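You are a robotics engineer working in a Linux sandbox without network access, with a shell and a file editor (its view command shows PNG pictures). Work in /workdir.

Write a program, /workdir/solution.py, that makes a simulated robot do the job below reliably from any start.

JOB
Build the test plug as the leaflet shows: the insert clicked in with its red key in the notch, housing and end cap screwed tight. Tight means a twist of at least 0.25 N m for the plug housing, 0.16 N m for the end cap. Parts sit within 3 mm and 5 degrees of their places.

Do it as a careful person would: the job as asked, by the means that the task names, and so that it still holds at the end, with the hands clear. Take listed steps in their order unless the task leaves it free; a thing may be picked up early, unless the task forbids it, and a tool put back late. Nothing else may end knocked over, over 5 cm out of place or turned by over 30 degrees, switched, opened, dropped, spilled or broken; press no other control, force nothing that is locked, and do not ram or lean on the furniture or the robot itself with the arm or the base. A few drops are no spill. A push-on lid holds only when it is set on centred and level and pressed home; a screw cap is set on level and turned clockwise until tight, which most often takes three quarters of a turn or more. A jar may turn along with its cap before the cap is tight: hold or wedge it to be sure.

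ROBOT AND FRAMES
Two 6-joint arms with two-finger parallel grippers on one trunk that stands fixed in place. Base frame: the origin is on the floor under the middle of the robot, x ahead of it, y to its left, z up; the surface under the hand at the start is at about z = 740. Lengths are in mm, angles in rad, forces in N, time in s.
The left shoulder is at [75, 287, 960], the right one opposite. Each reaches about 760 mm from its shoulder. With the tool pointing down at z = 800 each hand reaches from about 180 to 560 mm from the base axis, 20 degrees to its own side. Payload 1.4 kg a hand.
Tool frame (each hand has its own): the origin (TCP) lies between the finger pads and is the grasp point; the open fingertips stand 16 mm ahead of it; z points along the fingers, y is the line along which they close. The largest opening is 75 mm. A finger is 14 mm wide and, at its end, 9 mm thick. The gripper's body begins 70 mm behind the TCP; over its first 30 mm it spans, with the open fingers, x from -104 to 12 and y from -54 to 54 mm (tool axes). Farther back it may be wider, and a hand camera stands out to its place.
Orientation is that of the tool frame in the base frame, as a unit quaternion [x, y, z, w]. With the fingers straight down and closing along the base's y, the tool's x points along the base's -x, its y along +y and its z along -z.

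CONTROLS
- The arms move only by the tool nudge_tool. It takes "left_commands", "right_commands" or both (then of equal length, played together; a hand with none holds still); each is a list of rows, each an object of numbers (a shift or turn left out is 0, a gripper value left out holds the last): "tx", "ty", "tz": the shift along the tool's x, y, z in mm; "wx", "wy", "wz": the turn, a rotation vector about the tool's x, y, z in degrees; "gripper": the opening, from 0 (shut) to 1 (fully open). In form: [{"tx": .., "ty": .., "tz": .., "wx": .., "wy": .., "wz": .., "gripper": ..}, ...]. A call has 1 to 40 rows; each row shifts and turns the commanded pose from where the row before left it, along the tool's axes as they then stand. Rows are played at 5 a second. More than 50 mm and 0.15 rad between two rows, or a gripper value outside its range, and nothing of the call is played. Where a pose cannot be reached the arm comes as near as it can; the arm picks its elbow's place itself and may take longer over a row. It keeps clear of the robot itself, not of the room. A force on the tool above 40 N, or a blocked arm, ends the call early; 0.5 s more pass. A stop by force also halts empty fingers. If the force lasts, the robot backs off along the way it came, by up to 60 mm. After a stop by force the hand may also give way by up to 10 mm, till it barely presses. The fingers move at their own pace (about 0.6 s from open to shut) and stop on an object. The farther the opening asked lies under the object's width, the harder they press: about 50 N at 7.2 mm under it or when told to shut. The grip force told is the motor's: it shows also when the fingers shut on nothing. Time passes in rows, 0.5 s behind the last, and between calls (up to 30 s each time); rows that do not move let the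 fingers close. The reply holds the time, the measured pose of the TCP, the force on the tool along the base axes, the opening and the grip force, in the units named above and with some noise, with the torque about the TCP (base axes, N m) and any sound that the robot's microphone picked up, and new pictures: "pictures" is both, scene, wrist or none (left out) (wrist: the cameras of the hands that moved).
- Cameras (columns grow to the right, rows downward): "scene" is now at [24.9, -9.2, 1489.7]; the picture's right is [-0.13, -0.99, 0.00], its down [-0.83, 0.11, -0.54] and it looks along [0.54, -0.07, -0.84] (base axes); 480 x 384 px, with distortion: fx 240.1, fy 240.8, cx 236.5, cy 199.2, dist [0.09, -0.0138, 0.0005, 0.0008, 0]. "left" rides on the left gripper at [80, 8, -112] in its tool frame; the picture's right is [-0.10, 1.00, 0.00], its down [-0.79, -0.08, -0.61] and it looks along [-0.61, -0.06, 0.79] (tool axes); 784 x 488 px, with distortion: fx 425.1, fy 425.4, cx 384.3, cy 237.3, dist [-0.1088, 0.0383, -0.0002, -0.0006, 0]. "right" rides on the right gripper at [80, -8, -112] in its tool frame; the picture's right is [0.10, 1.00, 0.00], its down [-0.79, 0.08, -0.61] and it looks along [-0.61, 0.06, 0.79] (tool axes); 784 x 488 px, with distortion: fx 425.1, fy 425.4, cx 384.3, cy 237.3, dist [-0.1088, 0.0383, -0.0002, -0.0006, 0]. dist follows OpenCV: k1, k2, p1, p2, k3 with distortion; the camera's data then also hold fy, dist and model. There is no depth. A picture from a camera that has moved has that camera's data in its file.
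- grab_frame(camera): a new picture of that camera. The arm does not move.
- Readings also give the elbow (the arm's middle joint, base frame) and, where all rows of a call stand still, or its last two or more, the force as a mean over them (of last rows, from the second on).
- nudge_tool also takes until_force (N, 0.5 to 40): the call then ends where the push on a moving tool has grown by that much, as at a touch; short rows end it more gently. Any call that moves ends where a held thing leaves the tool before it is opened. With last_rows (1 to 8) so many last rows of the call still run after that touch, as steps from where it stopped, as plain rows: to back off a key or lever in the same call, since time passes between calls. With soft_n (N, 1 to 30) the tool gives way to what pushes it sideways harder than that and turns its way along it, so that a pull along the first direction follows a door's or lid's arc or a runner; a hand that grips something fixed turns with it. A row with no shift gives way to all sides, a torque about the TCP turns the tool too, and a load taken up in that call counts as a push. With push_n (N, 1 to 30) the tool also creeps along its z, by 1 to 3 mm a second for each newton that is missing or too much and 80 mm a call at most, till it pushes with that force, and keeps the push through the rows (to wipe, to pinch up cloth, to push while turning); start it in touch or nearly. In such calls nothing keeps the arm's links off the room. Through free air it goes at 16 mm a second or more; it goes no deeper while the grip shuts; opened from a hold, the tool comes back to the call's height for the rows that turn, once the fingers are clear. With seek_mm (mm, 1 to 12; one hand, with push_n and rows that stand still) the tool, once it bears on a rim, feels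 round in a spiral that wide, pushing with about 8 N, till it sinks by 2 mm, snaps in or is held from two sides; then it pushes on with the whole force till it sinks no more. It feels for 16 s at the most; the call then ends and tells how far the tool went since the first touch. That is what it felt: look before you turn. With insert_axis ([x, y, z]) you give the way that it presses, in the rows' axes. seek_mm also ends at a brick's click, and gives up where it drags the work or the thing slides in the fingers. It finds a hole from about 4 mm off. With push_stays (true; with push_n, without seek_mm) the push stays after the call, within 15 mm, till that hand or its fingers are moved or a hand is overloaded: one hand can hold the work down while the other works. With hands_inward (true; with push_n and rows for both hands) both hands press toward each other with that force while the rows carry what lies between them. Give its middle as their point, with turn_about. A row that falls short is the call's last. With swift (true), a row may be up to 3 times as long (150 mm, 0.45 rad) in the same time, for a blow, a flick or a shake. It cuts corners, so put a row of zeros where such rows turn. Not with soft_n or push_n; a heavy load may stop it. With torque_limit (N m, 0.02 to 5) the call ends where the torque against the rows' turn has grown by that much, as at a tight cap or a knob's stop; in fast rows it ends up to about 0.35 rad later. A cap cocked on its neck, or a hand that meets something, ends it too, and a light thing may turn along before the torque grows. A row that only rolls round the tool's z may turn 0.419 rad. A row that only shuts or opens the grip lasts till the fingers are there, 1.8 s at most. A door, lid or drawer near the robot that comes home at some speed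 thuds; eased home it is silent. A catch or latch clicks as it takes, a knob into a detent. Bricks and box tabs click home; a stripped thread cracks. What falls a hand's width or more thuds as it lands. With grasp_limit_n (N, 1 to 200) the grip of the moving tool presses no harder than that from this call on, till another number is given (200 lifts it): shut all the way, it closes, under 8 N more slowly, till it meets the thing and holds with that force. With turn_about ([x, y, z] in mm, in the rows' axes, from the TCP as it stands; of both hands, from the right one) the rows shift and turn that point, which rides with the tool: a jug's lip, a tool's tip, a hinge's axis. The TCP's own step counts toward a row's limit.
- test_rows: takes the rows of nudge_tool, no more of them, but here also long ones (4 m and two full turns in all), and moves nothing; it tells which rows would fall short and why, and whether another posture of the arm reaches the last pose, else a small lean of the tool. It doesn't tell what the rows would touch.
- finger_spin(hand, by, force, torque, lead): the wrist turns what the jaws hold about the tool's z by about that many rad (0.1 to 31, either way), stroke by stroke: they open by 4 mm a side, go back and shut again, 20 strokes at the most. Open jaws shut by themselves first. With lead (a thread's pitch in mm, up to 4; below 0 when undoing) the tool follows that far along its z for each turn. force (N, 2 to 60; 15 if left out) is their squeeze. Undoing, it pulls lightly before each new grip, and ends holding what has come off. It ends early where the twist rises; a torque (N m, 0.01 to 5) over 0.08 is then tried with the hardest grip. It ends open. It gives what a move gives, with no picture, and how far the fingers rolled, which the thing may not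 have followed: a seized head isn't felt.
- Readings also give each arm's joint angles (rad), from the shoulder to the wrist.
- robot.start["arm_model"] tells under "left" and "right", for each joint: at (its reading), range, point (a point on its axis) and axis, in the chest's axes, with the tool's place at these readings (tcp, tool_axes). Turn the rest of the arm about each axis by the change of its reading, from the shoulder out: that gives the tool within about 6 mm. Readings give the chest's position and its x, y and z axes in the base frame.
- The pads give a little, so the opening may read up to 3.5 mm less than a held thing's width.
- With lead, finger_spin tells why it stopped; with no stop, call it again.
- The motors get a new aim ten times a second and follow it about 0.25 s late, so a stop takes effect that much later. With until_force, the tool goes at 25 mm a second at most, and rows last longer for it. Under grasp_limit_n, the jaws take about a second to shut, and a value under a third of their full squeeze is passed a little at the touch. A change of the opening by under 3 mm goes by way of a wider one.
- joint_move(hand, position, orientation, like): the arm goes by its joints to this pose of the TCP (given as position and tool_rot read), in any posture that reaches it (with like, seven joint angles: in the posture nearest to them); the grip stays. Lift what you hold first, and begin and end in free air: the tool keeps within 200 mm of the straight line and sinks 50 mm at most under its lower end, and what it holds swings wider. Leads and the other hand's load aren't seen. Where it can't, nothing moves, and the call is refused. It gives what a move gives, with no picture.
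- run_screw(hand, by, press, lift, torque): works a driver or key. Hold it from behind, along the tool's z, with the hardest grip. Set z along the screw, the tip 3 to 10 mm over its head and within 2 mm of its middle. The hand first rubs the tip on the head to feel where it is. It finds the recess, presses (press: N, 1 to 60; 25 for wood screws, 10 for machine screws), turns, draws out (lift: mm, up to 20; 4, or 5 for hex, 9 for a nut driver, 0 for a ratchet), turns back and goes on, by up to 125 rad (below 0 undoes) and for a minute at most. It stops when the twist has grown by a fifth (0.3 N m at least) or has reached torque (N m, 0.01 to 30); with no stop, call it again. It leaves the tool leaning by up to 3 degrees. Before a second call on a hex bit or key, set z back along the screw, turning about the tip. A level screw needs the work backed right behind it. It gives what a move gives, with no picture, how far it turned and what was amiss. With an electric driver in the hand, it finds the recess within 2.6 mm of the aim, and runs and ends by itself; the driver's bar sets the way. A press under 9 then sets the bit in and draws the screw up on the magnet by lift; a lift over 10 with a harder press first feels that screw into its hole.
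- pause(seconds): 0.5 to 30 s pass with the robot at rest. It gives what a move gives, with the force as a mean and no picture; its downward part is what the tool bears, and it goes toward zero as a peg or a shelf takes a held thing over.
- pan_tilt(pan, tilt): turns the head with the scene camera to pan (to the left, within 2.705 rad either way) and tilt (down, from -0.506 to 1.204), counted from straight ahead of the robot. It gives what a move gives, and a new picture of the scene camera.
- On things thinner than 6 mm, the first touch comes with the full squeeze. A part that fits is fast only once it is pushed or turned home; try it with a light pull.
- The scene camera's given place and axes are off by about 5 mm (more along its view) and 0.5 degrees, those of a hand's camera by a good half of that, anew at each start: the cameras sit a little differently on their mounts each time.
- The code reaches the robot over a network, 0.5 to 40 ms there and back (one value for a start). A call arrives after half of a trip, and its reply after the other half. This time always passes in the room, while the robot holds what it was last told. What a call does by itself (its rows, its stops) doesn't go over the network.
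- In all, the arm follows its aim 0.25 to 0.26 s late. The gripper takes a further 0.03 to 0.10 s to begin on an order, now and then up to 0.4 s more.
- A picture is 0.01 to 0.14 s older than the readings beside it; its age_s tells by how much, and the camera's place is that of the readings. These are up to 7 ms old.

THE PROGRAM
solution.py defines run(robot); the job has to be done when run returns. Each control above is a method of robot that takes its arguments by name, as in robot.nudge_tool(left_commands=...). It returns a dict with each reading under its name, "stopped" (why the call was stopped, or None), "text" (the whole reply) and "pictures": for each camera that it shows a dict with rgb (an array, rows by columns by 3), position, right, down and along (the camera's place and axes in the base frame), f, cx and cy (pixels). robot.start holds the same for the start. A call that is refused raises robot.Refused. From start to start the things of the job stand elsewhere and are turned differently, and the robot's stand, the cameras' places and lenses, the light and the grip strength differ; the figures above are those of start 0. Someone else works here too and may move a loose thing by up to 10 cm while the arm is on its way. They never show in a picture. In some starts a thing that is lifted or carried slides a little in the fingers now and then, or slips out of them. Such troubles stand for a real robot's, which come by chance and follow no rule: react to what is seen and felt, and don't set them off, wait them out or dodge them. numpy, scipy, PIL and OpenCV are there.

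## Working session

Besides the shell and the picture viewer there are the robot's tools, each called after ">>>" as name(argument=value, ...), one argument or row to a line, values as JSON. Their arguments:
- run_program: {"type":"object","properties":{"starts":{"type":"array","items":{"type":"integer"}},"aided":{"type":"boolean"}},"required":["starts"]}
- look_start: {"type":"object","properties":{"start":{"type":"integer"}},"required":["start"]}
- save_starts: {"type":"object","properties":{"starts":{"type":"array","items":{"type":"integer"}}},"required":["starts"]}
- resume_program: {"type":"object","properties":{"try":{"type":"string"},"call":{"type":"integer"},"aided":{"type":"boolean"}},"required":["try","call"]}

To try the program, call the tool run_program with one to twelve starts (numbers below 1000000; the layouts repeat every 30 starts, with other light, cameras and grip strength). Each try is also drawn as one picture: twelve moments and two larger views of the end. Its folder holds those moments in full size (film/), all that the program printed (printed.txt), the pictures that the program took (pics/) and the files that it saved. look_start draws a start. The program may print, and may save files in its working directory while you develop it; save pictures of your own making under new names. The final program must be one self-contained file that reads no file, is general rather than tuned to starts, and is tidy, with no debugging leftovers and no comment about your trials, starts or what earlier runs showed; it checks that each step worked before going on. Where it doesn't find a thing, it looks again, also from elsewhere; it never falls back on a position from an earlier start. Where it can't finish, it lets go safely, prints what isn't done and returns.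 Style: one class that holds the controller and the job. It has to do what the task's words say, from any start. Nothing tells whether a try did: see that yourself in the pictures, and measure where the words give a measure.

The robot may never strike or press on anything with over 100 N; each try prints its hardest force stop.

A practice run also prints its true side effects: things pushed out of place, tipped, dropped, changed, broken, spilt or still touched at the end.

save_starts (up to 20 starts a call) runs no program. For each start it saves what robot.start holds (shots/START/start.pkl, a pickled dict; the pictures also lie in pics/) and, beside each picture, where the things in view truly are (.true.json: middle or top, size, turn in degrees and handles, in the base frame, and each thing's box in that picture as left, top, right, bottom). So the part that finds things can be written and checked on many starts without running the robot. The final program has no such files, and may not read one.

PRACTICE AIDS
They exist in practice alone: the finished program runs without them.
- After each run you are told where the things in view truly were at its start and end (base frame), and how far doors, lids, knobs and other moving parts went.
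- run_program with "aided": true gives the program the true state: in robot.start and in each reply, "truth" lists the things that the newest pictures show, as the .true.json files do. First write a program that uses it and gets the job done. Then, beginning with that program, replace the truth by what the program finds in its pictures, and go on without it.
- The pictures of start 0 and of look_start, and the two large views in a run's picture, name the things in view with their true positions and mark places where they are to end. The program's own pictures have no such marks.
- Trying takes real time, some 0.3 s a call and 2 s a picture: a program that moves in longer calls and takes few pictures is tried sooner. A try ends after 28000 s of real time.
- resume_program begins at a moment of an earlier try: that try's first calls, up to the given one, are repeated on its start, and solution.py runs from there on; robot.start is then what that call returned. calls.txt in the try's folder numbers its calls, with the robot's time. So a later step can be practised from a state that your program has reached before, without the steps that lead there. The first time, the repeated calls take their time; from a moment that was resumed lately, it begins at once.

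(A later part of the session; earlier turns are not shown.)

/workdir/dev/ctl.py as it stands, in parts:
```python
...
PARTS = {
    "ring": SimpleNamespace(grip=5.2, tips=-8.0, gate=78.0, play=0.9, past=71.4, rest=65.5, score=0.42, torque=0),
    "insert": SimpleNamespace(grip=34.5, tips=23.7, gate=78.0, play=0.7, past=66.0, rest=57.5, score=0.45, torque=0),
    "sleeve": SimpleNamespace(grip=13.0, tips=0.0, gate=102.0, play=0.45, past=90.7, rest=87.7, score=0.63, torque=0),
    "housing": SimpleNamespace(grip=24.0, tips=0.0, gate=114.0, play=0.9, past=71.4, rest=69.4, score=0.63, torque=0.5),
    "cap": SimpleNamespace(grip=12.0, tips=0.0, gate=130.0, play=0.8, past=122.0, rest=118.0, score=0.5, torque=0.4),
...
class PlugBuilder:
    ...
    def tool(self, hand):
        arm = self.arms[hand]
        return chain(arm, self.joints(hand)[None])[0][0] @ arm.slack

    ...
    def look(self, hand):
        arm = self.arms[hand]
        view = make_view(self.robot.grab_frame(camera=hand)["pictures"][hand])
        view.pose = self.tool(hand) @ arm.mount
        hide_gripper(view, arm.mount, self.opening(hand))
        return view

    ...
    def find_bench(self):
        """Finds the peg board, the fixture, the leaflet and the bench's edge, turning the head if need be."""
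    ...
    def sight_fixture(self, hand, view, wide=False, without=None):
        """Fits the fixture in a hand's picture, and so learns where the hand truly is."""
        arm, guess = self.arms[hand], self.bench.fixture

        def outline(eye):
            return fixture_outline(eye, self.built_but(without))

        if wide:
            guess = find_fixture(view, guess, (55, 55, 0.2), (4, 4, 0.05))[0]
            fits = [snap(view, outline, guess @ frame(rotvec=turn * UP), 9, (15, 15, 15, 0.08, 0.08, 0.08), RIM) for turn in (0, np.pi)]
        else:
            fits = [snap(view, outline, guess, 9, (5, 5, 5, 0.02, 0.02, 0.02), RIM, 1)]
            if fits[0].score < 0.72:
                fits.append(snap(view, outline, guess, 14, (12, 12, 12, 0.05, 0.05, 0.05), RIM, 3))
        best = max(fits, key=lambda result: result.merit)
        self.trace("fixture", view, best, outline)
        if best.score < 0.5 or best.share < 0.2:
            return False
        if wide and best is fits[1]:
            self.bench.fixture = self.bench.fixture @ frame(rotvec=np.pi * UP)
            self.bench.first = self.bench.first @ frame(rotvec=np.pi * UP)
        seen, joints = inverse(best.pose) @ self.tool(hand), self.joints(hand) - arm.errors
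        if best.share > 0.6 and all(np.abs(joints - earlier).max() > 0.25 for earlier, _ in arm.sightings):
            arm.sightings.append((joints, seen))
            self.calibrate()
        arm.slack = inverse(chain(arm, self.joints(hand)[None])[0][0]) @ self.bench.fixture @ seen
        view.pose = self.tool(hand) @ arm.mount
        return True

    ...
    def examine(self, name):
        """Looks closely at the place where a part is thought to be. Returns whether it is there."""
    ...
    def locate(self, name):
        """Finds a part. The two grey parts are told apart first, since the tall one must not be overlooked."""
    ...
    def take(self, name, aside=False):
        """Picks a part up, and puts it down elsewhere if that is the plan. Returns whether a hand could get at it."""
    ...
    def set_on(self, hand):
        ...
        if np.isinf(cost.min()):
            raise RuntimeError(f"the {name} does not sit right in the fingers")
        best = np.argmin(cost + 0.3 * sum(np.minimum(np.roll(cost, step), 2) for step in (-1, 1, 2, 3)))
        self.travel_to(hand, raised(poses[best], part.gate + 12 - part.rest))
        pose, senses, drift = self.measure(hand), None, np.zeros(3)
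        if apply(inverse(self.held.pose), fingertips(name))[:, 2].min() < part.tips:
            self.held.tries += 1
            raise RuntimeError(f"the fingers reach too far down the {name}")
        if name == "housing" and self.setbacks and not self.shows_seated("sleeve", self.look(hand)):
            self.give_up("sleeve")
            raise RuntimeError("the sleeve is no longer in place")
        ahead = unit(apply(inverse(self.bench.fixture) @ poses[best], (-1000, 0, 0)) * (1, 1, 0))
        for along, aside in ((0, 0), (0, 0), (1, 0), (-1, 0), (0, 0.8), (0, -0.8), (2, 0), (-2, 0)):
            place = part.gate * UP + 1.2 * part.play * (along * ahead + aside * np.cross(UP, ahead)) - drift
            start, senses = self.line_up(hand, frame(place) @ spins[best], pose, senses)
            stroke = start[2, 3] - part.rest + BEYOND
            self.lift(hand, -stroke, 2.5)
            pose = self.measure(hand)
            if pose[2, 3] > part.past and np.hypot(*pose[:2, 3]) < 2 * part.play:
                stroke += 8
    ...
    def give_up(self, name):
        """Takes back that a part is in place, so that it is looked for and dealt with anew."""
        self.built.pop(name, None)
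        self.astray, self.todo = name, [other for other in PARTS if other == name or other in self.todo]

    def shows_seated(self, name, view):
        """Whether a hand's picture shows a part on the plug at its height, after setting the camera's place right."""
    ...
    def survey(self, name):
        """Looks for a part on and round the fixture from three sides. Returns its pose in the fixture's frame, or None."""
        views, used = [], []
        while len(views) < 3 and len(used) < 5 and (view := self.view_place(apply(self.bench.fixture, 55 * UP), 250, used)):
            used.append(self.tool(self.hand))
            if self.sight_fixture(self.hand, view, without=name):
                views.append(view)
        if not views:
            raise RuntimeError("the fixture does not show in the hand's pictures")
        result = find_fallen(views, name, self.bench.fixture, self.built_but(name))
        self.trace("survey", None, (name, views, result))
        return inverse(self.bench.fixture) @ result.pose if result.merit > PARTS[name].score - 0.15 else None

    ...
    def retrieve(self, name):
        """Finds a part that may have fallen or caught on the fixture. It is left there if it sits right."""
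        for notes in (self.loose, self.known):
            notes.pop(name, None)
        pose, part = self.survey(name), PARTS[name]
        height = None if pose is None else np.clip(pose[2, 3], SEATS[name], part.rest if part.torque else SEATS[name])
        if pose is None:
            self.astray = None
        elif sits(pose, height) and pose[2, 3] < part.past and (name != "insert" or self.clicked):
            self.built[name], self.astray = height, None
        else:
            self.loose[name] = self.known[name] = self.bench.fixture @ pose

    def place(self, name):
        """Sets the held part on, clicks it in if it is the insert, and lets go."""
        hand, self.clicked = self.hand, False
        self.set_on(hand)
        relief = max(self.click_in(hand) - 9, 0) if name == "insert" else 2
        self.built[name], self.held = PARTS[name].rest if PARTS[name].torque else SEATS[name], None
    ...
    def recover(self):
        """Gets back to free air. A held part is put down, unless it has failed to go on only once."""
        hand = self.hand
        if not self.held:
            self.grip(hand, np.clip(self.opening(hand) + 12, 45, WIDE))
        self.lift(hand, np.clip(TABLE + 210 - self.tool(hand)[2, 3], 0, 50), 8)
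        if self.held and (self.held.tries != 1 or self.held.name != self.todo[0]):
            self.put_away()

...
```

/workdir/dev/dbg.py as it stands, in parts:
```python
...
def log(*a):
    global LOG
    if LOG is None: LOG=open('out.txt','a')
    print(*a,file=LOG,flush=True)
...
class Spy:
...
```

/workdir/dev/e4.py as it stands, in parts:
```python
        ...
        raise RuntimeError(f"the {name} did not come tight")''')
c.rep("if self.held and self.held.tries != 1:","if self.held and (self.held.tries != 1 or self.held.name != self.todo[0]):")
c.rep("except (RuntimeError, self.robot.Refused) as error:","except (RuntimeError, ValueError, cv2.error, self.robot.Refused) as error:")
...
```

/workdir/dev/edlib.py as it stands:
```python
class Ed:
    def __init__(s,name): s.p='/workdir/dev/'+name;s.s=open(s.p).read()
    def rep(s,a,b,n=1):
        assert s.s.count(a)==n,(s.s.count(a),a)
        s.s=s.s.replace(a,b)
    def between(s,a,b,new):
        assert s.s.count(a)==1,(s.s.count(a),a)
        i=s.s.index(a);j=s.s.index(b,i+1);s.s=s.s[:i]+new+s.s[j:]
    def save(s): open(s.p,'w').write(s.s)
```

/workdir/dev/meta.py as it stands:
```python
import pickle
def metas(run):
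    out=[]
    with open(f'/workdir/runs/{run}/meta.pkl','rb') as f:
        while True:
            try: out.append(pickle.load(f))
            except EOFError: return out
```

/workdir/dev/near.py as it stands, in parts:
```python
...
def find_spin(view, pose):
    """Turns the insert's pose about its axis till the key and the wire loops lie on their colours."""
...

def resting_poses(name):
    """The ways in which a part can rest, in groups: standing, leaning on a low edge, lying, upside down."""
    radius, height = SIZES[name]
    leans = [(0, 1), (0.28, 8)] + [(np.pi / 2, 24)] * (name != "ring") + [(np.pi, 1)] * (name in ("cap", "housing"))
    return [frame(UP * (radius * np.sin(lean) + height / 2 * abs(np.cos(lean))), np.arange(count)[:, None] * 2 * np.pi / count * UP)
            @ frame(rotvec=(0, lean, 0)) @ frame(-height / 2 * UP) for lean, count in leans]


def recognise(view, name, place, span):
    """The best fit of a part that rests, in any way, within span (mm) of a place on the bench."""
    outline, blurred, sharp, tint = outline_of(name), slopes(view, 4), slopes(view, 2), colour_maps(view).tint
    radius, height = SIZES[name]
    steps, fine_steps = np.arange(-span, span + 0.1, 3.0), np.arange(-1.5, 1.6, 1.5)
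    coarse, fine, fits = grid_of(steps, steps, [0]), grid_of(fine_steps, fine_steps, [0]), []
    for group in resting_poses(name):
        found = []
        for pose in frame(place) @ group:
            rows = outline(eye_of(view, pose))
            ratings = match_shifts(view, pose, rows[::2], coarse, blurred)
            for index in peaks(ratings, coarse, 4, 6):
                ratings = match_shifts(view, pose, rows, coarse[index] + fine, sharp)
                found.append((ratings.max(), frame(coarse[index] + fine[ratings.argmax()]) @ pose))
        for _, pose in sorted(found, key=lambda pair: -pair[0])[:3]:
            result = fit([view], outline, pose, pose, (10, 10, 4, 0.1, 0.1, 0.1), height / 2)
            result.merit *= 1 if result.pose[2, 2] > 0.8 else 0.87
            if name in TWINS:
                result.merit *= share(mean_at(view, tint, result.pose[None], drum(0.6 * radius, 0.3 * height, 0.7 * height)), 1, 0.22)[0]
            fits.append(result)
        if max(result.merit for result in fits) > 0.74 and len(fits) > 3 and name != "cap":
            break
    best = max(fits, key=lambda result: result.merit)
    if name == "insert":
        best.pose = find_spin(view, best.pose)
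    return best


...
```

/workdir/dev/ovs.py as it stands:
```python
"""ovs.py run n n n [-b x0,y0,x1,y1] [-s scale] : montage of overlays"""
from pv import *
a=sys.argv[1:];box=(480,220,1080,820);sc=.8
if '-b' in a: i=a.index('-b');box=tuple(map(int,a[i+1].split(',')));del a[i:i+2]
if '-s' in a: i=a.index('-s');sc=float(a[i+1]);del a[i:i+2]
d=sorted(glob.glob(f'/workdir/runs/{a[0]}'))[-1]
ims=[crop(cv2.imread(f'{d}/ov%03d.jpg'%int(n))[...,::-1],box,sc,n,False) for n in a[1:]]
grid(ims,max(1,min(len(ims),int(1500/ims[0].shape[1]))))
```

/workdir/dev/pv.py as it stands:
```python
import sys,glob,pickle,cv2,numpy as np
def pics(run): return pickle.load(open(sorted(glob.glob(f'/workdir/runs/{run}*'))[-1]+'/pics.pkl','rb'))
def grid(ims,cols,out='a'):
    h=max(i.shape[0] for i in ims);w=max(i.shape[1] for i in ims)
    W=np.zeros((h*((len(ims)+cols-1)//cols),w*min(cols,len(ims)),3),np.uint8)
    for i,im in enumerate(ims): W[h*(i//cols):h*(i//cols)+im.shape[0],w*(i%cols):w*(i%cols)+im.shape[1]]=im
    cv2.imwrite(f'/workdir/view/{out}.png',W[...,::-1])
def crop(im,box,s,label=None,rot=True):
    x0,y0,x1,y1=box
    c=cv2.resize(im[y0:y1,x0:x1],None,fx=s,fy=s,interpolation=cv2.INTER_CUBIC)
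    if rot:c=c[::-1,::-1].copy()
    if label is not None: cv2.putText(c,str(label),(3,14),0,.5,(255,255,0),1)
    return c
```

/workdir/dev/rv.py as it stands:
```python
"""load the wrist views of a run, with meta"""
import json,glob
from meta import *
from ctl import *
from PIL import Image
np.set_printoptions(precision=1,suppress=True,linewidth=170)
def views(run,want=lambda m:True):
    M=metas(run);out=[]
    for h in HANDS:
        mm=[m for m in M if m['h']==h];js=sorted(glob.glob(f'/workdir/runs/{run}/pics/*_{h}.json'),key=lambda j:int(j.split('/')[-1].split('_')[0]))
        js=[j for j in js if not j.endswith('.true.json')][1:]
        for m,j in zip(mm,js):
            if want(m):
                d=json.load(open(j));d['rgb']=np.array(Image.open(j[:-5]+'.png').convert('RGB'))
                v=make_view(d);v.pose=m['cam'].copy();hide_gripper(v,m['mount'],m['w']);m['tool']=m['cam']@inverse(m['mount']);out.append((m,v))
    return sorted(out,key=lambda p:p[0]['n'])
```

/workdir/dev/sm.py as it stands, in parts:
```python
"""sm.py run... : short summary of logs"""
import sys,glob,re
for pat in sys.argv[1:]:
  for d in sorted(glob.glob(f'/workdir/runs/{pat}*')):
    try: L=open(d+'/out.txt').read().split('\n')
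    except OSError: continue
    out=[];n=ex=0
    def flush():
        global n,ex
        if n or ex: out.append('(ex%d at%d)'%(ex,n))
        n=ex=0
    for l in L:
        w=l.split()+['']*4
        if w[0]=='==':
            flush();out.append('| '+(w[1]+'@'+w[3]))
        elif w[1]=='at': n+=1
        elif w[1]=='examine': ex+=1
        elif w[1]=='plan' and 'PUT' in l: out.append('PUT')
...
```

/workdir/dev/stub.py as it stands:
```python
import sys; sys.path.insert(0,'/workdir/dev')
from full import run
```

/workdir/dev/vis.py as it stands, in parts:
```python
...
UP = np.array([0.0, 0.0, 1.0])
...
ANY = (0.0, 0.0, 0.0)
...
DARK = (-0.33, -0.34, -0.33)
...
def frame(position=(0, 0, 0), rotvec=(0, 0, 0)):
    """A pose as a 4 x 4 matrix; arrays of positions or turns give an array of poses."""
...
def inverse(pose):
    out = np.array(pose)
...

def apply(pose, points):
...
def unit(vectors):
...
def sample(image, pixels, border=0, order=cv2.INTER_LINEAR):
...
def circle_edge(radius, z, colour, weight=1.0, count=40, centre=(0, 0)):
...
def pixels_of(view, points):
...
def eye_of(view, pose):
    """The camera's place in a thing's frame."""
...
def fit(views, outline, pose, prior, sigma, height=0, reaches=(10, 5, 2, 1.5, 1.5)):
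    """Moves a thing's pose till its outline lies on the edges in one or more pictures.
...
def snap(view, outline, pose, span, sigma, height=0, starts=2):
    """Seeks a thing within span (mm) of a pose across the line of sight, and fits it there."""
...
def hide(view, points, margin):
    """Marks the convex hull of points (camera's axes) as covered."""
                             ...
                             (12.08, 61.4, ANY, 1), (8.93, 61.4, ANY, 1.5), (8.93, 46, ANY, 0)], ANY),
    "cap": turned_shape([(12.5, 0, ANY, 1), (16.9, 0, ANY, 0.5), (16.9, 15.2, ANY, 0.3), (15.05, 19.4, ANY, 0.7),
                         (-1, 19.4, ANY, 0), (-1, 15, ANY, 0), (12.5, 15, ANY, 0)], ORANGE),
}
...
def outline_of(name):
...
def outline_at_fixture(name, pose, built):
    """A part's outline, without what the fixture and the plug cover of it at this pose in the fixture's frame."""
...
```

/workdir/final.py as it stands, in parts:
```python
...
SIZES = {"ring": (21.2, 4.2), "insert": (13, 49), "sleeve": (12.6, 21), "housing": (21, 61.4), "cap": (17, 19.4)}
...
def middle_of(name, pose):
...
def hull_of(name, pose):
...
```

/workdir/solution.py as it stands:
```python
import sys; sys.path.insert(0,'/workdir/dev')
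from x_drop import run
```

```bash
cd /workdir; python3 - <<'E'
import sys;sys.path.insert(0,'dev')
from rv import *
for m in metas('050_start114'):
    if 689<=m['n']<=698 or 160<m['n']<205 or 227<m['n']<267 or 356<m['n']<377:
        T=m['cam']@inverse(m['mount']);nm=m['held'] and m['held']['name']
        if nm: P=T@m['held']['pose'];print(m['n'],nm,'tooltilt %.0f'%np.degrees(np.arccos(-T[2,2])),'part tilt %.0f'%np.degrees(np.arccos(P[2,2])),middle_of(nm,P),m['truth'].get(nm,{}).get('tilt'),m['truth'].get(nm,{}).get('centre'))
        elif m['n'] in(167,185,204,248,266,376,698): print(m['n'],{k:(t['centre'],t['tilt']) for k,t in m['truth'].items() if k in('insert','sleeve','cap')})
for m,v in views('050_start114',lambda m:m['n'] in(464,555)):
    T=m['tool'];hide(v,hull_of('housing',inverse(v.pose)@T@m['held']['pose']),3)
    F=m['fixture'];P=F@frame(87.7*UP)
    r=snap(v,outline_at_fixture('sleeve',frame(87.7*UP),{'ring':59.1,'insert':50.2}),P,3,(1,1,3,.04,.04,.04),10.5,1);print(m['n'],r.merit,r.score,r.share,(inverse(F)@r.pose)[:3,3])
E
rm -f view/a.png; python3 dev/ovs.py 050_start114 463 464 -s 0.8
```

```text
167 {'sleeve': ([648.0, 204.0, 751.0], 0), 'insert': ([308.0, 6.0, 752.0], 90), 'cap': ([283.0, -78.0, 750.0], 0)}
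179 insert tooltilt 0 part tilt 90 [345.8 -94.  781.3] 90 [349.0, -93.0, 781.0]
185 {'sleeve': ([648.0, 204.0, 751.0], 0), 'insert': ([351.0, -96.0, 752.0], 90), 'cap': ([283.0, -78.0, 750.0], 0)}
199 insert tooltilt 44 part tilt 1 [334.   -4.4 800.3] 2 [343.0, -3.0, 795.0]
204 {'sleeve': ([648.0, 204.0, 751.0], 0), 'insert': ([342.0, -4.0, 765.0], 0), 'cap': ([283.0, -78.0, 750.0], 0)}
242 insert tooltilt 40 part tilt 84 [311.7  87.3 757.8] 96 [318.0, 82.0, 753.0]
248 {'sleeve': ([648.0, 204.0, 751.0], 0), 'insert': ([278.0, 54.0, 752.0], 90), 'cap': ([283.0, -78.0, 750.0], 0)}
261 insert tooltilt 50 part tilt 1 [287.4  55.5 793.5] 0 [295.0, 54.0, 794.0]
266 {'sleeve': ([648.0, 204.0, 751.0], 0), 'insert': ([295.0, 55.0, 765.0], 0), 'cap': ([283.0, -78.0, 750.0], 0)}
369 sleeve tooltilt 55 part tilt 5 [289.2  55.8 780.6] 8 [294.0, 55.0, 780.0]
376 {'sleeve': ([292.0, 52.0, 751.0], 0), 'insert': ([423.0, 72.0, 817.0], 0), 'cap': ([283.0, -78.0, 750.0], 0)}
693 cap tooltilt 55 part tilt 89 [288.7  55.8 789.8] 86 [293.0, 58.0, 786.0]
698 {'cap': ([291.0, 21.0, 750.0], 180)}
464 0.6708983370928744 0.9487380472782752 0.20871559633027523 [ 0.3 -0.2 88.4]
555 0.6291521006737176 0.9693384997053843 0.14908256880733944 [ 0.  -0.  87.6]
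```

View /workdir/view/a.png

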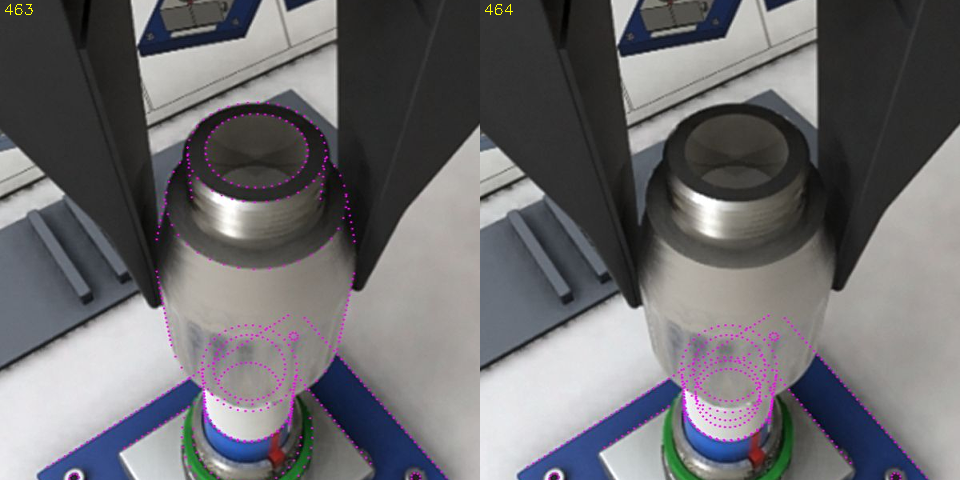

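```bash
cd /workdir; cat > dev/e6.py <<'E'
from edlib import Ed
v=Ed('vis.py')
v.rep('''[(12.5, 0, ANY, 1), (16.9, 0, ANY, 0.5)''','''[(13.3, 0, DARK, 1), (16.9, 0, ANY, 0.5)''')
v.rep("(12.5, 15, ANY, 0)]","(13.3, 15, ANY, 0)]")
v.save()
n=Ed('near.py')
n.rep('''def resting_poses(name):''','''def cap_is_reversed(views, pose):
    """Whether the cap lies end for end to a pose. Its open end shows as a bright rim round a darker inside."""
    height = SIZES["cap"][1]
    facings = [unit(eye_of(view, pose) - height / 2 * UP)[2] for view in views]
    best = np.argmax(np.abs(facings))
    view, end = views[best], height * (facings[best] > 0)
    pixels = pixels_of(view, apply(pose, np.array([circle_edge(radius, end, ANY)[:, :3] for radius in (6, 8, 10, 13.5, 14.5)])))
    grey = sample(view.rgb.mean(axis=-1), pixels) + 1
    return abs(facings[best]) > 0.3 and (np.median(grey[:3].mean(axis=0) / grey[3:].max(axis=0)) < 0.87) == (end > 0)


def best_of(fits, views, name):
    """The best fit of a part, with what its outline does not tell: the insert's spin and the cap's open end."""
    best, height = max(fits, key=lambda result: result.merit), SIZES[name][1]
    if name == "insert":
        best.pose = find_spin(views[0], best.pose)
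    if name == "cap" and cap_is_reversed(views, best.pose):
        pose = best.pose @ frame(height * UP, (np.pi, 0, 0))
        best.pose = fit(views, outline_of(name), pose, pose, (4, 4, 4, 0.1, 0.1, 0.1), height / 2).pose
    return best


def resting_poses(name):''')
n.rep('''    best = max(fits, key=lambda result: result.merit)
    if name == "insert":
        best.pose = find_spin(view, best.pose)
    return best
''','''    return best_of(fits, [view], name)
''')
n.rep('''    best = max(fits, key=lambda result: result.merit)
    if name == "insert":
        best.pose = find_spin(views[0], best.pose)
    return best
''','''    return best_of(fits, views, name)
''')
n.rep(''' and len(fits) > 3 and name != "cap":''',''' and len(fits) > 3:''')
n.save()
c=Ed('ctl.py')
c.rep("if result.merit > PARTS[name].score - 0.15 else None","if result.merit > 0.57 else None")
c.rep('''        if name == "housing" and self.setbacks and not self.shows_seated("sleeve", self.look(hand)):
            self.give_up("sleeve")
            raise RuntimeError("the sleeve is no longer in place")
''','')
c.rep('''            self.loose[name] = self.known[name] = self.bench.fixture @ pose

''','''            self.loose[name] = self.known[name] = self.bench.fixture @ pose
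        beside = pose is None or np.hypot(*middle_of(name, pose)[:2]) > 30
        if name == "housing" and beside and not self.shows_seated("sleeve", self.look(self.hand)):
            self.give_up("sleeve")
            raise RuntimeError("the sleeve is no longer in place")

''')
c.rep("if self.held and (self.held.tries != 1 or self.held.name != self.todo[0]):","if self.held and self.held.tries != 1:")
c.save()
E
python3 dev/e6.py; cat > dev/x_cap.py <<'E'
from full import *
FLIP=frame(19.4*UP,(np.pi,0,0))
class X(Dev):
    def release(s,hand):
        s.look(hand);t=s.robot.truth.get('cap');T=s.tool(hand);P=T@s.held.pose
        log('RES  before release',t and (t['centre'],t['tilt']),'est',middle_of('cap',P),'axis',P[:3,2],'tooltilt %.0f'%np.degrees(np.arcsin(-T[2,0])))
        super().release(hand);s.look(hand);t=s.robot.truth.get('cap');log('RES  after release',t and (t['centre'],t['tilt']))
def run(robot):
    b=X(Spy(robot));b.find_bench();b.locate('cap');t0=time.time()
    for i in range(12):
        try:
            P=b.known['cap'];t=b.seen['cap'];tilt=np.degrees(np.arccos(np.clip(P[2,2],-1,1)))
            log('RES',i,'true',t['centre'],t['tilt'],'est %.0f'%tilt)
            if tilt<130: b.known['cap']=b.loose['cap']=P@FLIP
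            ok=b.take('cap',aside=True)
            if not ok: log('RES no plan');return
            if not b.examine('cap'): log('RES lost');b.locate('cap')
        except RuntimeError as e:
            log('RES',e);b.recover();b.locate('cap')
        if time.time()-t0>700: return
E
printf "import sys; sys.path.insert(0,'/workdir/dev')\nfrom x_cap import run\n" > solution.py; python3 dev/build.py
```

```text
unused: ['run', '__init__'] lines 1815 longest 143
```

>>> run_program(
  starts=[115],
  aided=true,
)

```text
start 115: the program ran to its end; ended at 745 s after 272 calls; force stops 0; side effects: none; picture: runs/051_start115/film.png
truly, at the start (base frame, mm): sealing ring middle [488.0, -134.0, 757.0], turned -135.0 degrees; spacer sleeve middle [309.0, -195.0, 751.0], turned -48.0 degrees; contact insert middle [324.0, -83.0, 765.0], turned 142.0 degrees; plug housing middle [465.0, -243.0, 774.0], turned 58.0 degrees; end cap middle [216.0, -229.0, 750.0], turned -32.0 degrees; leaflet middle [584.0, -371.0, 873.0], turned -125.0 degrees; peg board middle [488.0, -134.0, 747.0], turned -135.0 degrees
truly, at the end (base frame, mm): sealing ring middle [488.0, -134.0, 757.0], turned -135.0 degrees; spacer sleeve middle [309.0, -194.0, 751.0], turned -48.0 degrees; contact insert middle [324.0, -83.0, 765.0], turned 142.0 degrees; plug housing middle [465.0, -243.0, 774.0], turned 58.0 degrees; end cap middle [480.0, 29.0, 757.0], turned -1.0 degrees; peg board middle [488.0, -134.0, 747.0], turned -135.0 degrees; terminal block middle [287.0, -720.0, 753.0], turned -140.0 degrees; bench bin middle [318.0, -757.0, 782.0], turned -135.0 degrees; leaflet middle [584.0, -371.0, 873.0], turned -125.0 degrees; terminal block middle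 [350.0, -793.0, 753.0], turned -130.0 degrees
```

```bash
cd /workdir; grep -h "RES\|plan\|!" runs/051_*/out.txt | cut -c1-170
```

```text
RES 0 true [216.0, -229.0, 750.0] 0 est 0
23 plan cap 26.4 right az 195 tilt 145 ('PUT', array([397.5, 103.5, 762.7]))
RES  before release ([411.0, 105.0, 756.0], 90) est [409.5 116.5 758.2] axis [0.7 0.7 0. ] tooltilt 56
RES  after release ([411.0, 105.0, 756.0], 90)
RES 1 true [411.0, 105.0, 756.0] 90 est 90
48 plan cap 8.2 left az 0 tilt 50 ('PUT', array([403.6, 115.1, 758.4]))
RES  before release ([408.0, 95.0, 751.0], 179) est [399.1 101.6 748.4] axis [0. 0. 1.] tooltilt 50
RES  after release ([408.0, 95.0, 750.0], 180)
RES 2 true [408.0, 95.0, 750.0] 180 est 179
70 plan cap 23.0 left az 330 tilt 145 ('PUT', array([536.7,  53.6, 762.7]))
RES  before release ([541.0, 29.0, 757.0], 89) est [535.7  40.1 754. ] axis [ 0. -1. -0.] tooltilt 55
RES  after release ([538.0, 29.0, 757.0], 90)
RES 3 true [538.0, 29.0, 757.0] 90 est 90
92 plan cap 8.4 left az 180 tilt -40 ('PUT', array([464.9,  68.3, 759.7]))
RES  before release ([467.0, 50.0, 752.0], 178) est [460.8  61.5 750.7] axis [-0.  0.  1.] tooltilt -40
RES  after release ([468.0, 50.0, 750.0], 180)
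RES 4 true [468.0, 50.0, 750.0] 180 est 179
112 plan cap 22.8 right az 210 tilt 145 ('PUT', array([397.5, 103.5, 762.7]))
RES the cap is no longer where it was seen
RES 5 true [550.0, 44.0, 750.0] 180 est 179
121 plan cap 23.6 left az 270 tilt 145 ('PUT', array([476.7,  53.6, 762.7]))
RES  before release ([480.0, 28.0, 757.0], 88) est [476.   39.7 754.8] axis [ 0.1 -1.   0. ] tooltilt 55
RES  after release ([479.0, -9.0, 750.0], 180)
RES 6 true [479.0, -9.0, 750.0] 180 est 179
144 plan cap 25.3 left az 120 tilt -135 ('PUT', array([404.6, 110.6, 764.7]))
RES  before release ([411.0, 95.0, 763.0], 95) est [402.9 105.9 757.1] axis [-0.7 -0.7 -0.1] tooltilt -40
RES  after release ([412.0, 97.0, 757.0], 90)
RES 7 true [412.0, 97.0, 757.0] 90 est 92
166 plan cap 8.1 left az 0 tilt 50 ('PUT', array([403.6, 115.1, 758.4]))
RES  before release ([410.0, 99.0, 750.0], 178) est [403.4 108.9 748.2] axis [-0.  -0.1  1. ] tooltilt 50
RES  after release ([410.0, 100.0, 750.0], 180)
RES 8 true [410.0, 100.0, 750.0] 180 est 179
187 plan cap 22.9 left az 330 tilt 145 ('PUT', array([476.7,  53.6, 762.7]))
RES  before release ([482.0, 30.0, 757.0], 88) est [477.3  42.2 755.2] axis [ 0.  -1.   0.1] tooltilt 55
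RES  after release ([479.0, 30.0, 757.0], 90)
RES 9 true [479.0, 30.0, 757.0] 90 est 90
209 plan cap 8.4 left az 180 tilt -40 ('PUT', array([478.3,  53.9, 759.7]))
RES  before release ([481.0, 35.0, 751.0], 179) est [475.8  46.2 749. ] axis [-0.  0.  1.] tooltilt -40
RES  after release None
RES 10 true [481.0, 35.0, 751.0] 179 est 179
226 plan cap 22.7 right az 210 tilt 145 ('PUT', array([397.5, 103.5, 762.7]))
RES  before release ([417.0, 104.0, 758.0], 85) est [408.9 114.8 759.4] axis [0.7 0.7 0.1] tooltilt 56
RES  after release ([443.0, 131.0, 750.0], 180)
RES 11 true [443.0, 131.0, 750.0] 180 est 180
250 plan cap 22.8 left az 270 tilt 145 ('PUT', array([476.7,  53.6, 762.7]))
RES  before release ([482.0, 29.0, 760.0], 88) est [477.2  40.4 758.1] axis [-0.  -1.   0.1] tooltilt 55
RES  after release ([480.0, 29.0, 757.0], 90)
```

```bash
cd /workdir; cp dev/stub.py solution.py
rm -rf runs/046_*/pics runs/047_*/pics runs/048_*/pics
```

```text
(no output)
```

>>> run_program(
  starts=[143,144,145,146,147,148,149,140,142,128],
  aided=true,
)

```text
start 143: the program ran to its end; ended at 672 s after 248 calls; force stops 0; side effects: none; picture: runs/052_start143/film.png
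truly, at the start (base frame, mm): sealing ring middle [559.0, -205.0, 757.0], turned -135.0 degrees; spacer sleeve middle [394.0, -334.0, 751.0], turned 30.0 degrees; contact insert middle [554.0, -25.0, 765.0], turned -81.0 degrees; plug housing middle [483.0, -379.0, 771.0], turned 44.0 degrees; end cap middle [608.0, -162.0, 756.0], turned -34.0 degrees; bench bin middle [389.0, -827.0, 782.0], turned -135.0 degrees; peg board middle [559.0, -205.0, 747.0], turned -135.0 degrees
truly, at the end (base frame, mm): spacer sleeve middle [459.0, -106.0, 841.0], turned 61.0 degrees; contact insert middle [459.0, -105.0, 817.0], turned -136.0 degrees; plug housing middle [460.0, -106.0, 837.0], turned 63.0 degrees; end cap middle [460.0, -106.0, 866.0], turned -49.0 degrees

start 144: the program ran to its end; ended at 869 s after 293 calls; force stops 0; side effects: none; picture: runs/052_start144/film.png
truly, at the start (base frame, mm): sealing ring middle [523.0, -28.0, 757.0], turned -135.0 degrees; spacer sleeve middle [648.0, 204.0, 751.0], turned -131.0 degrees; contact insert middle [567.0, 110.0, 765.0], turned 128.0 degrees; plug housing middle [496.0, 131.0, 771.0], turned -39.0 degrees; end cap middle [283.0, -78.0, 750.0], turned 98.0 degrees; peg board middle [523.0, -28.0, 747.0], turned -135.0 degrees; leaflet middle [577.0, -191.0, 873.0], turned -134.0 degrees
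truly, at the end (base frame, mm): sealing ring middle [424.0, 71.0, 804.0], turned 31.0 degrees; plug housing middle [424.0, 71.0, 837.0], turned -117.0 degrees; end cap middle [424.0, 71.0, 866.0], turned -129.0 degrees; terminal block middle [322.0, -614.0, 753.0], turned -140.0 degrees; bench bin middle [354.0, -650.0, 782.0], turned -135.0 degrees; terminal block middle [386.0, -687.0, 753.0], turned -130.0 degrees

start 145: the program ran to its end; ended at 708 s after 252 calls; force stops 0; side effects: none; picture: runs/052_start145/film.png
truly, at the start (base frame, mm): sealing ring middle [488.0, -134.0, 757.0], turned -135.0 degrees; spacer sleeve middle [309.0, -195.0, 751.0], turned -48.0 degrees; contact insert middle [324.0, -83.0, 765.0], turned 142.0 degrees; plug housing middle [465.0, -243.0, 774.0], turned 58.0 degrees; end cap middle [216.0, -229.0, 750.0], turned -32.0 degrees; peg board middle [488.0, -134.0, 747.0], turned -135.0 degrees; leaflet middle [584.0, -371.0, 873.0], turned -125.0 degrees
truly, at the end (base frame, mm): sealing ring middle [389.0, -35.0, 804.0], turned 3.0 degrees; plug housing middle [389.0, -35.0, 837.0], turned 63.0 degrees; end cap middle [389.0, -35.0, 866.0], turned 45.0 degrees; terminal block middle [287.0, -720.0, 753.0], turned -140.0 degrees; bench bin middle [318.0, -757.0, 782.0], turned -135.0 degrees; terminal block middle [350.0, -793.0, 753.0], turned -130.0 degrees

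start 146: the program ran to its end; ended at 896 s after 302 calls; force stops 0; side effects: none; picture: runs/052_start146/film.png
truly, at the start (base frame, mm): sealing ring middle [523.0, -99.0, 757.0], turned -135.0 degrees; spacer sleeve middle [679.0, 79.0, 751.0], turned 24.0 degrees; contact insert middle [449.0, -211.0, 771.0], turned 19.0 degrees; plug housing middle [618.0, 156.0, 771.0], turned 23.0 degrees; end cap middle [344.0, -55.0, 750.0], turned 115.0 degrees; terminal block middle [322.0, -685.0, 753.0], turned -140.0 degrees; bench bin middle [354.0, -721.0, 782.0], turned -135.0 degrees; terminal block middle [386.0, -757.0, 753.0], turned -130.0 degrees
truly, at the end (base frame, mm): sealing ring middle [424.0, 0.0, 804.0], turned -137.0 degrees; plug housing middle [424.0, 0.0, 837.0], turned -18.0 degrees; end cap middle [424.0, 0.0, 866.0], turned 52.0 degrees; terminal block middle [322.0, -685.0, 753.0], turned -140.0 degrees; bench bin middle [354.0, -721.0, 782.0], turned -135.0 degrees; terminal block middle [386.0, -757.0, 753.0], turned -130.0 degrees

start 147: the program ran to its end; ended at 705 s after 246 calls; force stops 0; side effects: none; picture: runs/052_start147/film.png
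truly, at the start (base frame, mm): sealing ring middle [405.0, -134.0, 757.0], turned -136.0 degrees; spacer sleeve middle [421.0, 98.0, 751.0], turned -17.0 degrees; contact insert middle [563.0, 35.0, 765.0], turned 154.0 degrees; plug housing middle [411.0, -243.0, 771.0], turned 103.0 degrees; end cap middle [525.0, -9.0, 754.0], turned -7.0 degrees; peg board middle [405.0, -134.0, 747.0], turned -136.0 degrees; leaflet middle [614.0, -280.0, 873.0], turned -127.0 degrees
truly, at the end (base frame, mm): sealing ring middle [353.0, 0.0, 804.0], turned 1.0 degrees; plug housing middle [354.0, 0.0, 837.0], turned -131.0 degrees; end cap middle [354.0, 0.0, 866.0], turned -68.0 degrees; terminal block middle [251.0, -685.0, 753.0], turned -140.0 degrees; bench bin middle [283.0, -721.0, 782.0], turned -135.0 degrees; terminal block middle [315.0, -757.0, 753.0], turned -130.0 degrees

start 148: the program ran to its end; ended at 771 s after 269 calls; force stops 0; side effects: none; picture: runs/052_start148/film.png
truly, at the start (base frame, mm): sealing ring middle [612.0, -77.0, 757.0], turned -140.0 degrees; spacer sleeve middle [433.0, -124.0, 751.0], turned -88.0 degrees; contact insert middle [479.0, -71.0, 765.0], turned 163.0 degrees; plug housing middle [354.0, -20.0, 771.0], turned 1.0 degrees; end cap middle [686.0, -42.0, 756.0], turned 29.0 degrees
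truly, at the end (base frame, mm): sealing ring middle [460.0, 35.0, 804.0], turned -109.0 degrees; plug housing middle [460.0, 35.0, 837.0], turned -177.0 degrees; end cap middle [460.0, 35.0, 866.0], turned -135.0 degrees; terminal block middle [357.0, -650.0, 753.0], turned -140.0 degrees; bench bin middle [389.0, -686.0, 782.0], turned -135.0 degrees; terminal block middle [421.0, -722.0, 753.0], turned -130.0 degrees

start 149: the program ran to its end; ended at 786 s after 272 calls; force stops 0; side effects: none; picture: runs/052_start149/film.png
truly, at the start (base frame, mm): sealing ring middle [523.0, -28.0, 757.0], turned -135.0 degrees; spacer sleeve middle [571.0, 138.0, 751.0], turned 13.0 degrees; contact insert middle [326.0, -2.0, 765.0], turned -85.0 degrees; plug housing middle [674.0, 25.0, 771.0], turned -75.0 degrees; end cap middle [486.0, 126.0, 750.0], turned -28.0 degrees; peg board middle [523.0, -28.0, 747.0], turned -135.0 degrees
truly, at the end (base frame, mm): sealing ring middle [425.0, 70.0, 804.0], turned -133.0 degrees; plug housing middle [424.0, 71.0, 837.0], turned 126.0 degrees; end cap middle [424.0, 71.0, 866.0], turned 137.0 degrees; terminal block middle [322.0, -614.0, 753.0], turned -140.0 degrees; bench bin middle [354.0, -651.0, 782.0], turned -135.0 degrees; terminal block middle [385.0, -687.0, 753.0], turned -130.0 degrees

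start 140: the program ran to its end; ended at 1609 s after 447 calls; force stops 1, the hardest at 40 N; side effects: none; picture: runs/052_start140/film.png
truly, at the start (base frame, mm): sealing ring middle [507.0, -7.0, 757.0], turned -140.0 degrees; spacer sleeve middle [327.0, -168.0, 751.0], turned 103.0 degrees; contact insert middle [631.0, 64.0, 771.0], turned -162.0 degrees; plug housing middle [323.0, 7.0, 771.0], turned 61.0 degrees; end cap middle [592.0, 191.0, 750.0], turned -64.0 degrees; peg board middle [507.0, -7.0, 747.0], turned -140.0 degrees; leaflet middle [625.0, -199.0, 873.0], turned -132.0 degrees
truly, at the end (base frame, mm): sealing ring middle [425.0, 71.0, 804.0], turned 11.0 degrees; spacer sleeve middle [327.0, -168.0, 751.0], turned 103.0 degrees; contact insert middle [423.0, 72.0, 817.0], turned -137.0 degrees; plug housing middle [301.0, -88.0, 771.0], turned -45.0 degrees; end cap middle [592.0, 191.0, 750.0], turned -64.0 degrees; terminal block middle [322.0, -614.0, 753.0], turned -140.0 degrees; bench bin middle [354.0, -650.0, 782.0], turned -135.0 degrees; terminal block middle [386.0, -687.0, 753.0], turned -130.0 degrees
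Not done: insert, sleeve, housing, cap (the left arm was stopped: stopped in row 17 (left hand): the force on the tool passed its limit at 40 N (the readings are from after the stop); the commanded pose is now the measured one).

start 142: the program ran to its end; ended at 961 s after 323 calls; force stops 0; side effects: none; picture: runs/052_start142/film.png
truly, at the start (base frame, mm): sealing ring middle [523.0, 99.0, 757.0], turned -45.0 degrees; spacer sleeve middle [327.0, 149.0, 751.0], turned -69.0 degrees; contact insert middle [513.0, 202.0, 753.0], turned 133.0 degrees; plug housing middle [682.0, -168.0, 771.0], turned 109.0 degrees; end cap middle [480.0, 39.0, 750.0], turned 161.0 degrees; peg board middle [523.0, 99.0, 747.0], turned -45.0 degrees; leaflet middle [609.0, 281.0, 873.0], turned -45.0 degrees
truly, at the end (base frame, mm): sealing ring middle [424.0, 0.0, 804.0], turned -32.0 degrees; plug housing middle [424.0, 0.0, 837.0], turned 96.0 degrees; end cap middle [424.0, 0.0, 866.0], turned 164.0 degrees; insulating tape middle [367.0, 721.0, 749.0], turned -45.0 degrees

start 128: the program ran to its end; ended at 789 s after 268 calls; force stops 0; side effects: none; picture: runs/052_start128/film.png
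truly, at the start (base frame, mm): sealing ring middle [428.0, -91.0, 757.0], turned -140.0 degrees; spacer sleeve middle [385.0, -184.0, 755.0], turned 92.0 degrees; contact insert middle [292.0, -123.0, 753.0], turned 39.0 degrees; plug housing middle [432.0, -226.0, 771.0], turned 32.0 degrees; end cap middle [571.0, 161.0, 750.0], turned -166.0 degrees; peg board middle [428.0, -91.0, 747.0], turned -140.0 degrees; leaflet middle [645.0, -236.0, 873.0], turned -133.0 degrees
truly, at the end (base frame, mm): sealing ring middle [424.0, 71.0, 804.0], turned 55.0 degrees; plug housing middle [424.0, 71.0, 837.0], turned 38.0 degrees; end cap middle [424.0, 71.0, 866.0], turned -32.0 degrees; terminal block middle [322.0, -614.0, 753.0], turned -140.0 degrees; bench bin middle [354.0, -650.0, 782.0], turned -135.0 degrees; terminal block middle [386.0, -687.0, 753.0], turned -130.0 degrees
```

```bash
cd /workdir; python3 dev/sm.py 052
```

```text
052_start128 | ring@3 (ex3 at5) | insert@38 PUT (ex2 at7) | sleeve@90 (ex2 at7) | housing@120 (ex1 at8) 
     ERR@155 the housing does not sit where it should | housing@157 | screw@164 (ex0 at1) | cap@209 (ex1 at5) | screw@236 (ex0 at1) END t 789 real 1122
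052_start140 | ring@3 (ex3 at1) 
     ERR@30 the fingers reach too far down the ring | ring@36 (ex1 at5) | insert@61 
     ! 94 ['heard: pop'] (ex1 at8) 
     ERR@95 the insert came loose again | insert@97 (ex5 at0) 
     ERR@123 neither hand can get at the insert | insert@125 PUT (ex26 at0) 
     ERR@240 the insert was not found | insert@242 (ex4 at0) 
     ERR@267 the insert is no longer where it was seen | insert@269 (ex17 at0) 
     ERR@325 the insert was not found | insert@327 (ex6 at0) 
     ERR@363 neither hand can get at the insert | insert@365 (ex12 at0) 
     ERR@411 neither hand can get at the insert | insert@413 
     ! 446 ['stopped in row 17 (left hand): the force on the tool passed its limit at 40 N (the readings are fro (ex7 at0) 
     ERR@446 the left arm was stopped: stopped in row 17 (left hand): the force on the tool passed its END t 1609 real 1919
052_start142 | ring@3 (ex3 at5) | insert@44 PUT PUT (ex3 at5) | sleeve@105 (ex1 at10) | housing@140 PUT (ex1 at0) 
     ERR@155 the housing slipped out of the fingers | housing@157 (ex1 at19) | screw@211 | cap@262 (ex1 at5) | screw@290 (ex0 at1) END t 961 real 1276
052_start143 | ring@3 (ex4 at6) | insert@42 (ex1 at9) | sleeve@78 (ex1 at10) | housing@112 
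     ! 117 ['stopped in row 28 (right hand): the arm was blocked (hand on something outside); the commanded pose (ex1 at0) 
     ERR@117 the right arm was stopped: stopped in row 28 (right hand): the arm was blocked (hand on so | housing@119 (ex1 at5) | screw@144 (ex0 at1) | cap@187 (ex1 at5) | screw@211 (ex0 at1) END t 672 real 838
052_start144 | ring@3 (ex4 at5) | insert@48 (ex1 at6) | sleeve@79 (ex1 at5) | housing@105 
     ! 119 ['stopped in row 12 (left hand): the held thing left the tool; the commanded pose is now the measured (ex1 at0) 
     ERR@119 the housing slipped out of the fingers | housing@121 
     ! 146 ['stopped in row 9 (left hand): the held thing left the tool; the commanded pose is now the measured  (ex1 at1) 
     ERR@146 the housing slipped out of the fingers | housing@148 (ex1 at6) | screw@181 (ex0 at1) | cap@227 (ex1 at5) | screw@252 (ex0 at1) END t 869 real 1250
052_start145 | ring@3 (ex3 at4) | insert@34 (ex1 at7) | sleeve@63 (ex2 at6) | housing@91 (ex1 at0) 
     ERR@97 the housing is no longer where it was seen | housing@99 (ex1 at4) | screw@121 (ex0 at1) | cap@165 PUT (ex2 at5) | screw@218 (ex0 at1) END t 708 real 919
052_start146 | ring@3 (ex3 at1) 
     ERR@34 the fingers reach too far down the ring | ring@41 (ex1 at8) | insert@74 (ex1 at9) | sleeve@107 PUT (ex2 at8) | housing@153 (ex1 at4) 
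     ERR@180 the housing does not sit where it should | housing@182 | screw@189 | cap@244 (ex1 at5) | screw@268 (ex0 at1) END t 896 real 1266
052_start147 | ring@3 (ex5 at5) | insert@44 (ex1 at9) | sleeve@85 (ex2 at6) | housing@114 (ex1 at6) | screw@140 (ex0 at1) | cap@184 (ex1 at6) | screw@212 (ex0 at1) END t 705 real 923
052_start148 | ring@3 (ex3 at6) | insert@45 (ex1 at7) | sleeve@74 (ex1 at10) | housing@108 (ex1 at7) | screw@137 (ex0 at1) | cap@182 PUT (ex2 at6) | screw@224 (ex0 at1) END t 771 real 998
052_start149 | ring@3 
     ! 34 ['stopped in row 24 (right hand): the held thing left the tool; the commanded pose is now the measured (ex3 at0) 
     ERR@34 the ring slipped out of the fingers | ring@36 (ex1 at5) | insert@68 (ex1 at6) | sleeve@96 (ex1 at5) | housing@121 PUT (ex2 at7) | screw@167 (ex0 at1) | cap@210 (ex1 at5) | screw@235 (ex0 at1) END t 786 real 1007
```

```bash
cd /workdir; sed -n '/^== insert call 61/,/^123 ERROR/p' runs/052_start140/out.txt | cut -c1-175; sed -n '84,96p' runs/052_start140/calls.txt | tr '\n' ';'; echo; grep "survey\|ERROR" runs/052_start140/out.txt | cut -c1-160 | tail -14
```

```text
== insert call 61 t 165 setbacks 0
65 examine l i 0.75/1.00 [623.8  60.3 745. ] [-0.8  0. ] 
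65 plan insert 6.7 left az 225 tilt 30 
67 pick insert l i 0.67/1.00 [624.7  61.1 745.6] [-0.5  0.3] 
69 pick insert l i 0.60/1.00 [624.4  61.1 745.4] [-0.6  0.2] 
71 pick insert l i 0.55/1.00 [625.8  60.  745.8] [-0.2 -0.1] 
75    at [-1.4 -0.3 92. ] [ 0.2 -0.6] spin -2.4  h0.57/0.75 f0.68/0.49 G [16.  -0.1 39.9]
77    at [ 0.6  1.5 80. ] [0.2 0.2] spin -0.2  h0.54/0.76 f0.71/0.50 G [16.1 -0.  39.7]
79    at [-0.1  0.9 77.8] [-0.2  0.1] spin 0.2  h0.54/0.76 f0.73/0.50 G [16.1  0.1 39.7]
81    at [ 1.   0.1 77.5] [-0.   0.2] spin -0.2  h0.54/0.76 f0.75/0.51 G [16.1  0.1 39.7]
83    at [ 1.3 -0.9 77.1] [0.5 0. ] spin -0.0  h0.56/0.76 f0.78/0.48 G [16.1  0.  39.8]
85    at [ 0.2  0.1 77.6] [ 0.  -0.3] spin -0.1  h0.54/0.76 f0.73/0.50 G [16.2  0.1 39.7]
87    at [-1.2 -1.9 55.6] [0.3 1.1] spin 0.7  h0.52/0.64 f0.83/0.49 G [15.4  0.4 39.9]
89    at [-2.1 -2.2 50. ] [0.9 2. ] spin 0.5  h0.49/0.61 f0.85/0.50 G [14.8  0.4 40.1]
   ! 93 ['heard: snap']
   ! 94 ['heard: pop']
95 ERROR the insert came loose again
== insert call 97 t 245 setbacks 1
103 survey insert m 0.33 s 0.39/1.00 rel [-22.5   1.4  59.5] mid [415.2  65.2 819.7] tilt 44 TRUE ([423.0, 72.0, 817.0], 0)  f0.78/0.99 f0.77/1.00 f0.76/1.00
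109 examine l i 0.50/1.00 [434.8 119.1 754.4] [ 40.7 -40.2] 
111 examine l i 0.47/1.00 [411.1 141.4 750. ] [ 40.  -40.6] 
115 examine l i 0.38/1.00 [454.9 100.1 747.4] [8.  9.7] 
117 examine l i 0.40/1.00 [413.4 140.7 753.7] [ 40. -41.] 
123 examine l i 0.54/0.97 [413.3 141.8 755.8] [ 40.  -40.9] 
123 plan insert inf left az 0 tilt 0 
123 ERROR neither hand can get at the insert
84 227.0 s nudge_tool;85 227.0 s grab_frame;86 230.6 s nudge_tool;87 230.6 s grab_frame;88 232.7 s nudge_tool;89 232.7 s grab_frame;90 234.7 s nudge_tool;91 236.2 s nudge_tool;92 237.7 s nudge_tool;93 239.3 s nudge_tool;94 240.6 s nudge_tool;95 241.7 s nudge_tool;96 242.8 s nudge_tool;
30 ERROR the fingers reach too far down the ring
95 ERROR the insert came loose again
103 survey insert m 0.33 s 0.39/1.00 rel [-22.5   1.4  59.5] mid [415.2  65.2 819.7] tilt 44 TRUE ([423.0, 72.0, 817.0], 0)  f0.78/0.99 f0.77/1.00 f0.76/1.00
123 ERROR neither hand can get at the insert
240 ERROR the insert was not found
249 survey insert m 0.35 s 0.38/1.00 rel [-7.7 19.8 98.1] mid [422.8  83.2 826.2] tilt 127 TRUE ([423.0, 72.0, 817.0], 0)  f0.74/1.00 f0.73/1.00 f0.79/1.00
267 ERROR the insert is no longer where it was seen
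325 ERROR the insert was not found
333 survey insert m 0.34 s 0.34/1.00 rel [-8.7 -1.5 73.3] mid [416.2  89.5 834. ] tilt 43 TRUE ([423.0, 72.0, 817.0], 0)  f0.79/0.99 f0.73/1.00 f0.76/1.00
363 ERROR neither hand can get at the insert
411 ERROR neither hand can get at the insert
446 ERROR the left arm was stopped: stopped in row 17 (left hand): the force on the tool passed its limit at 40 N (the readings are from after the stop); the co
```

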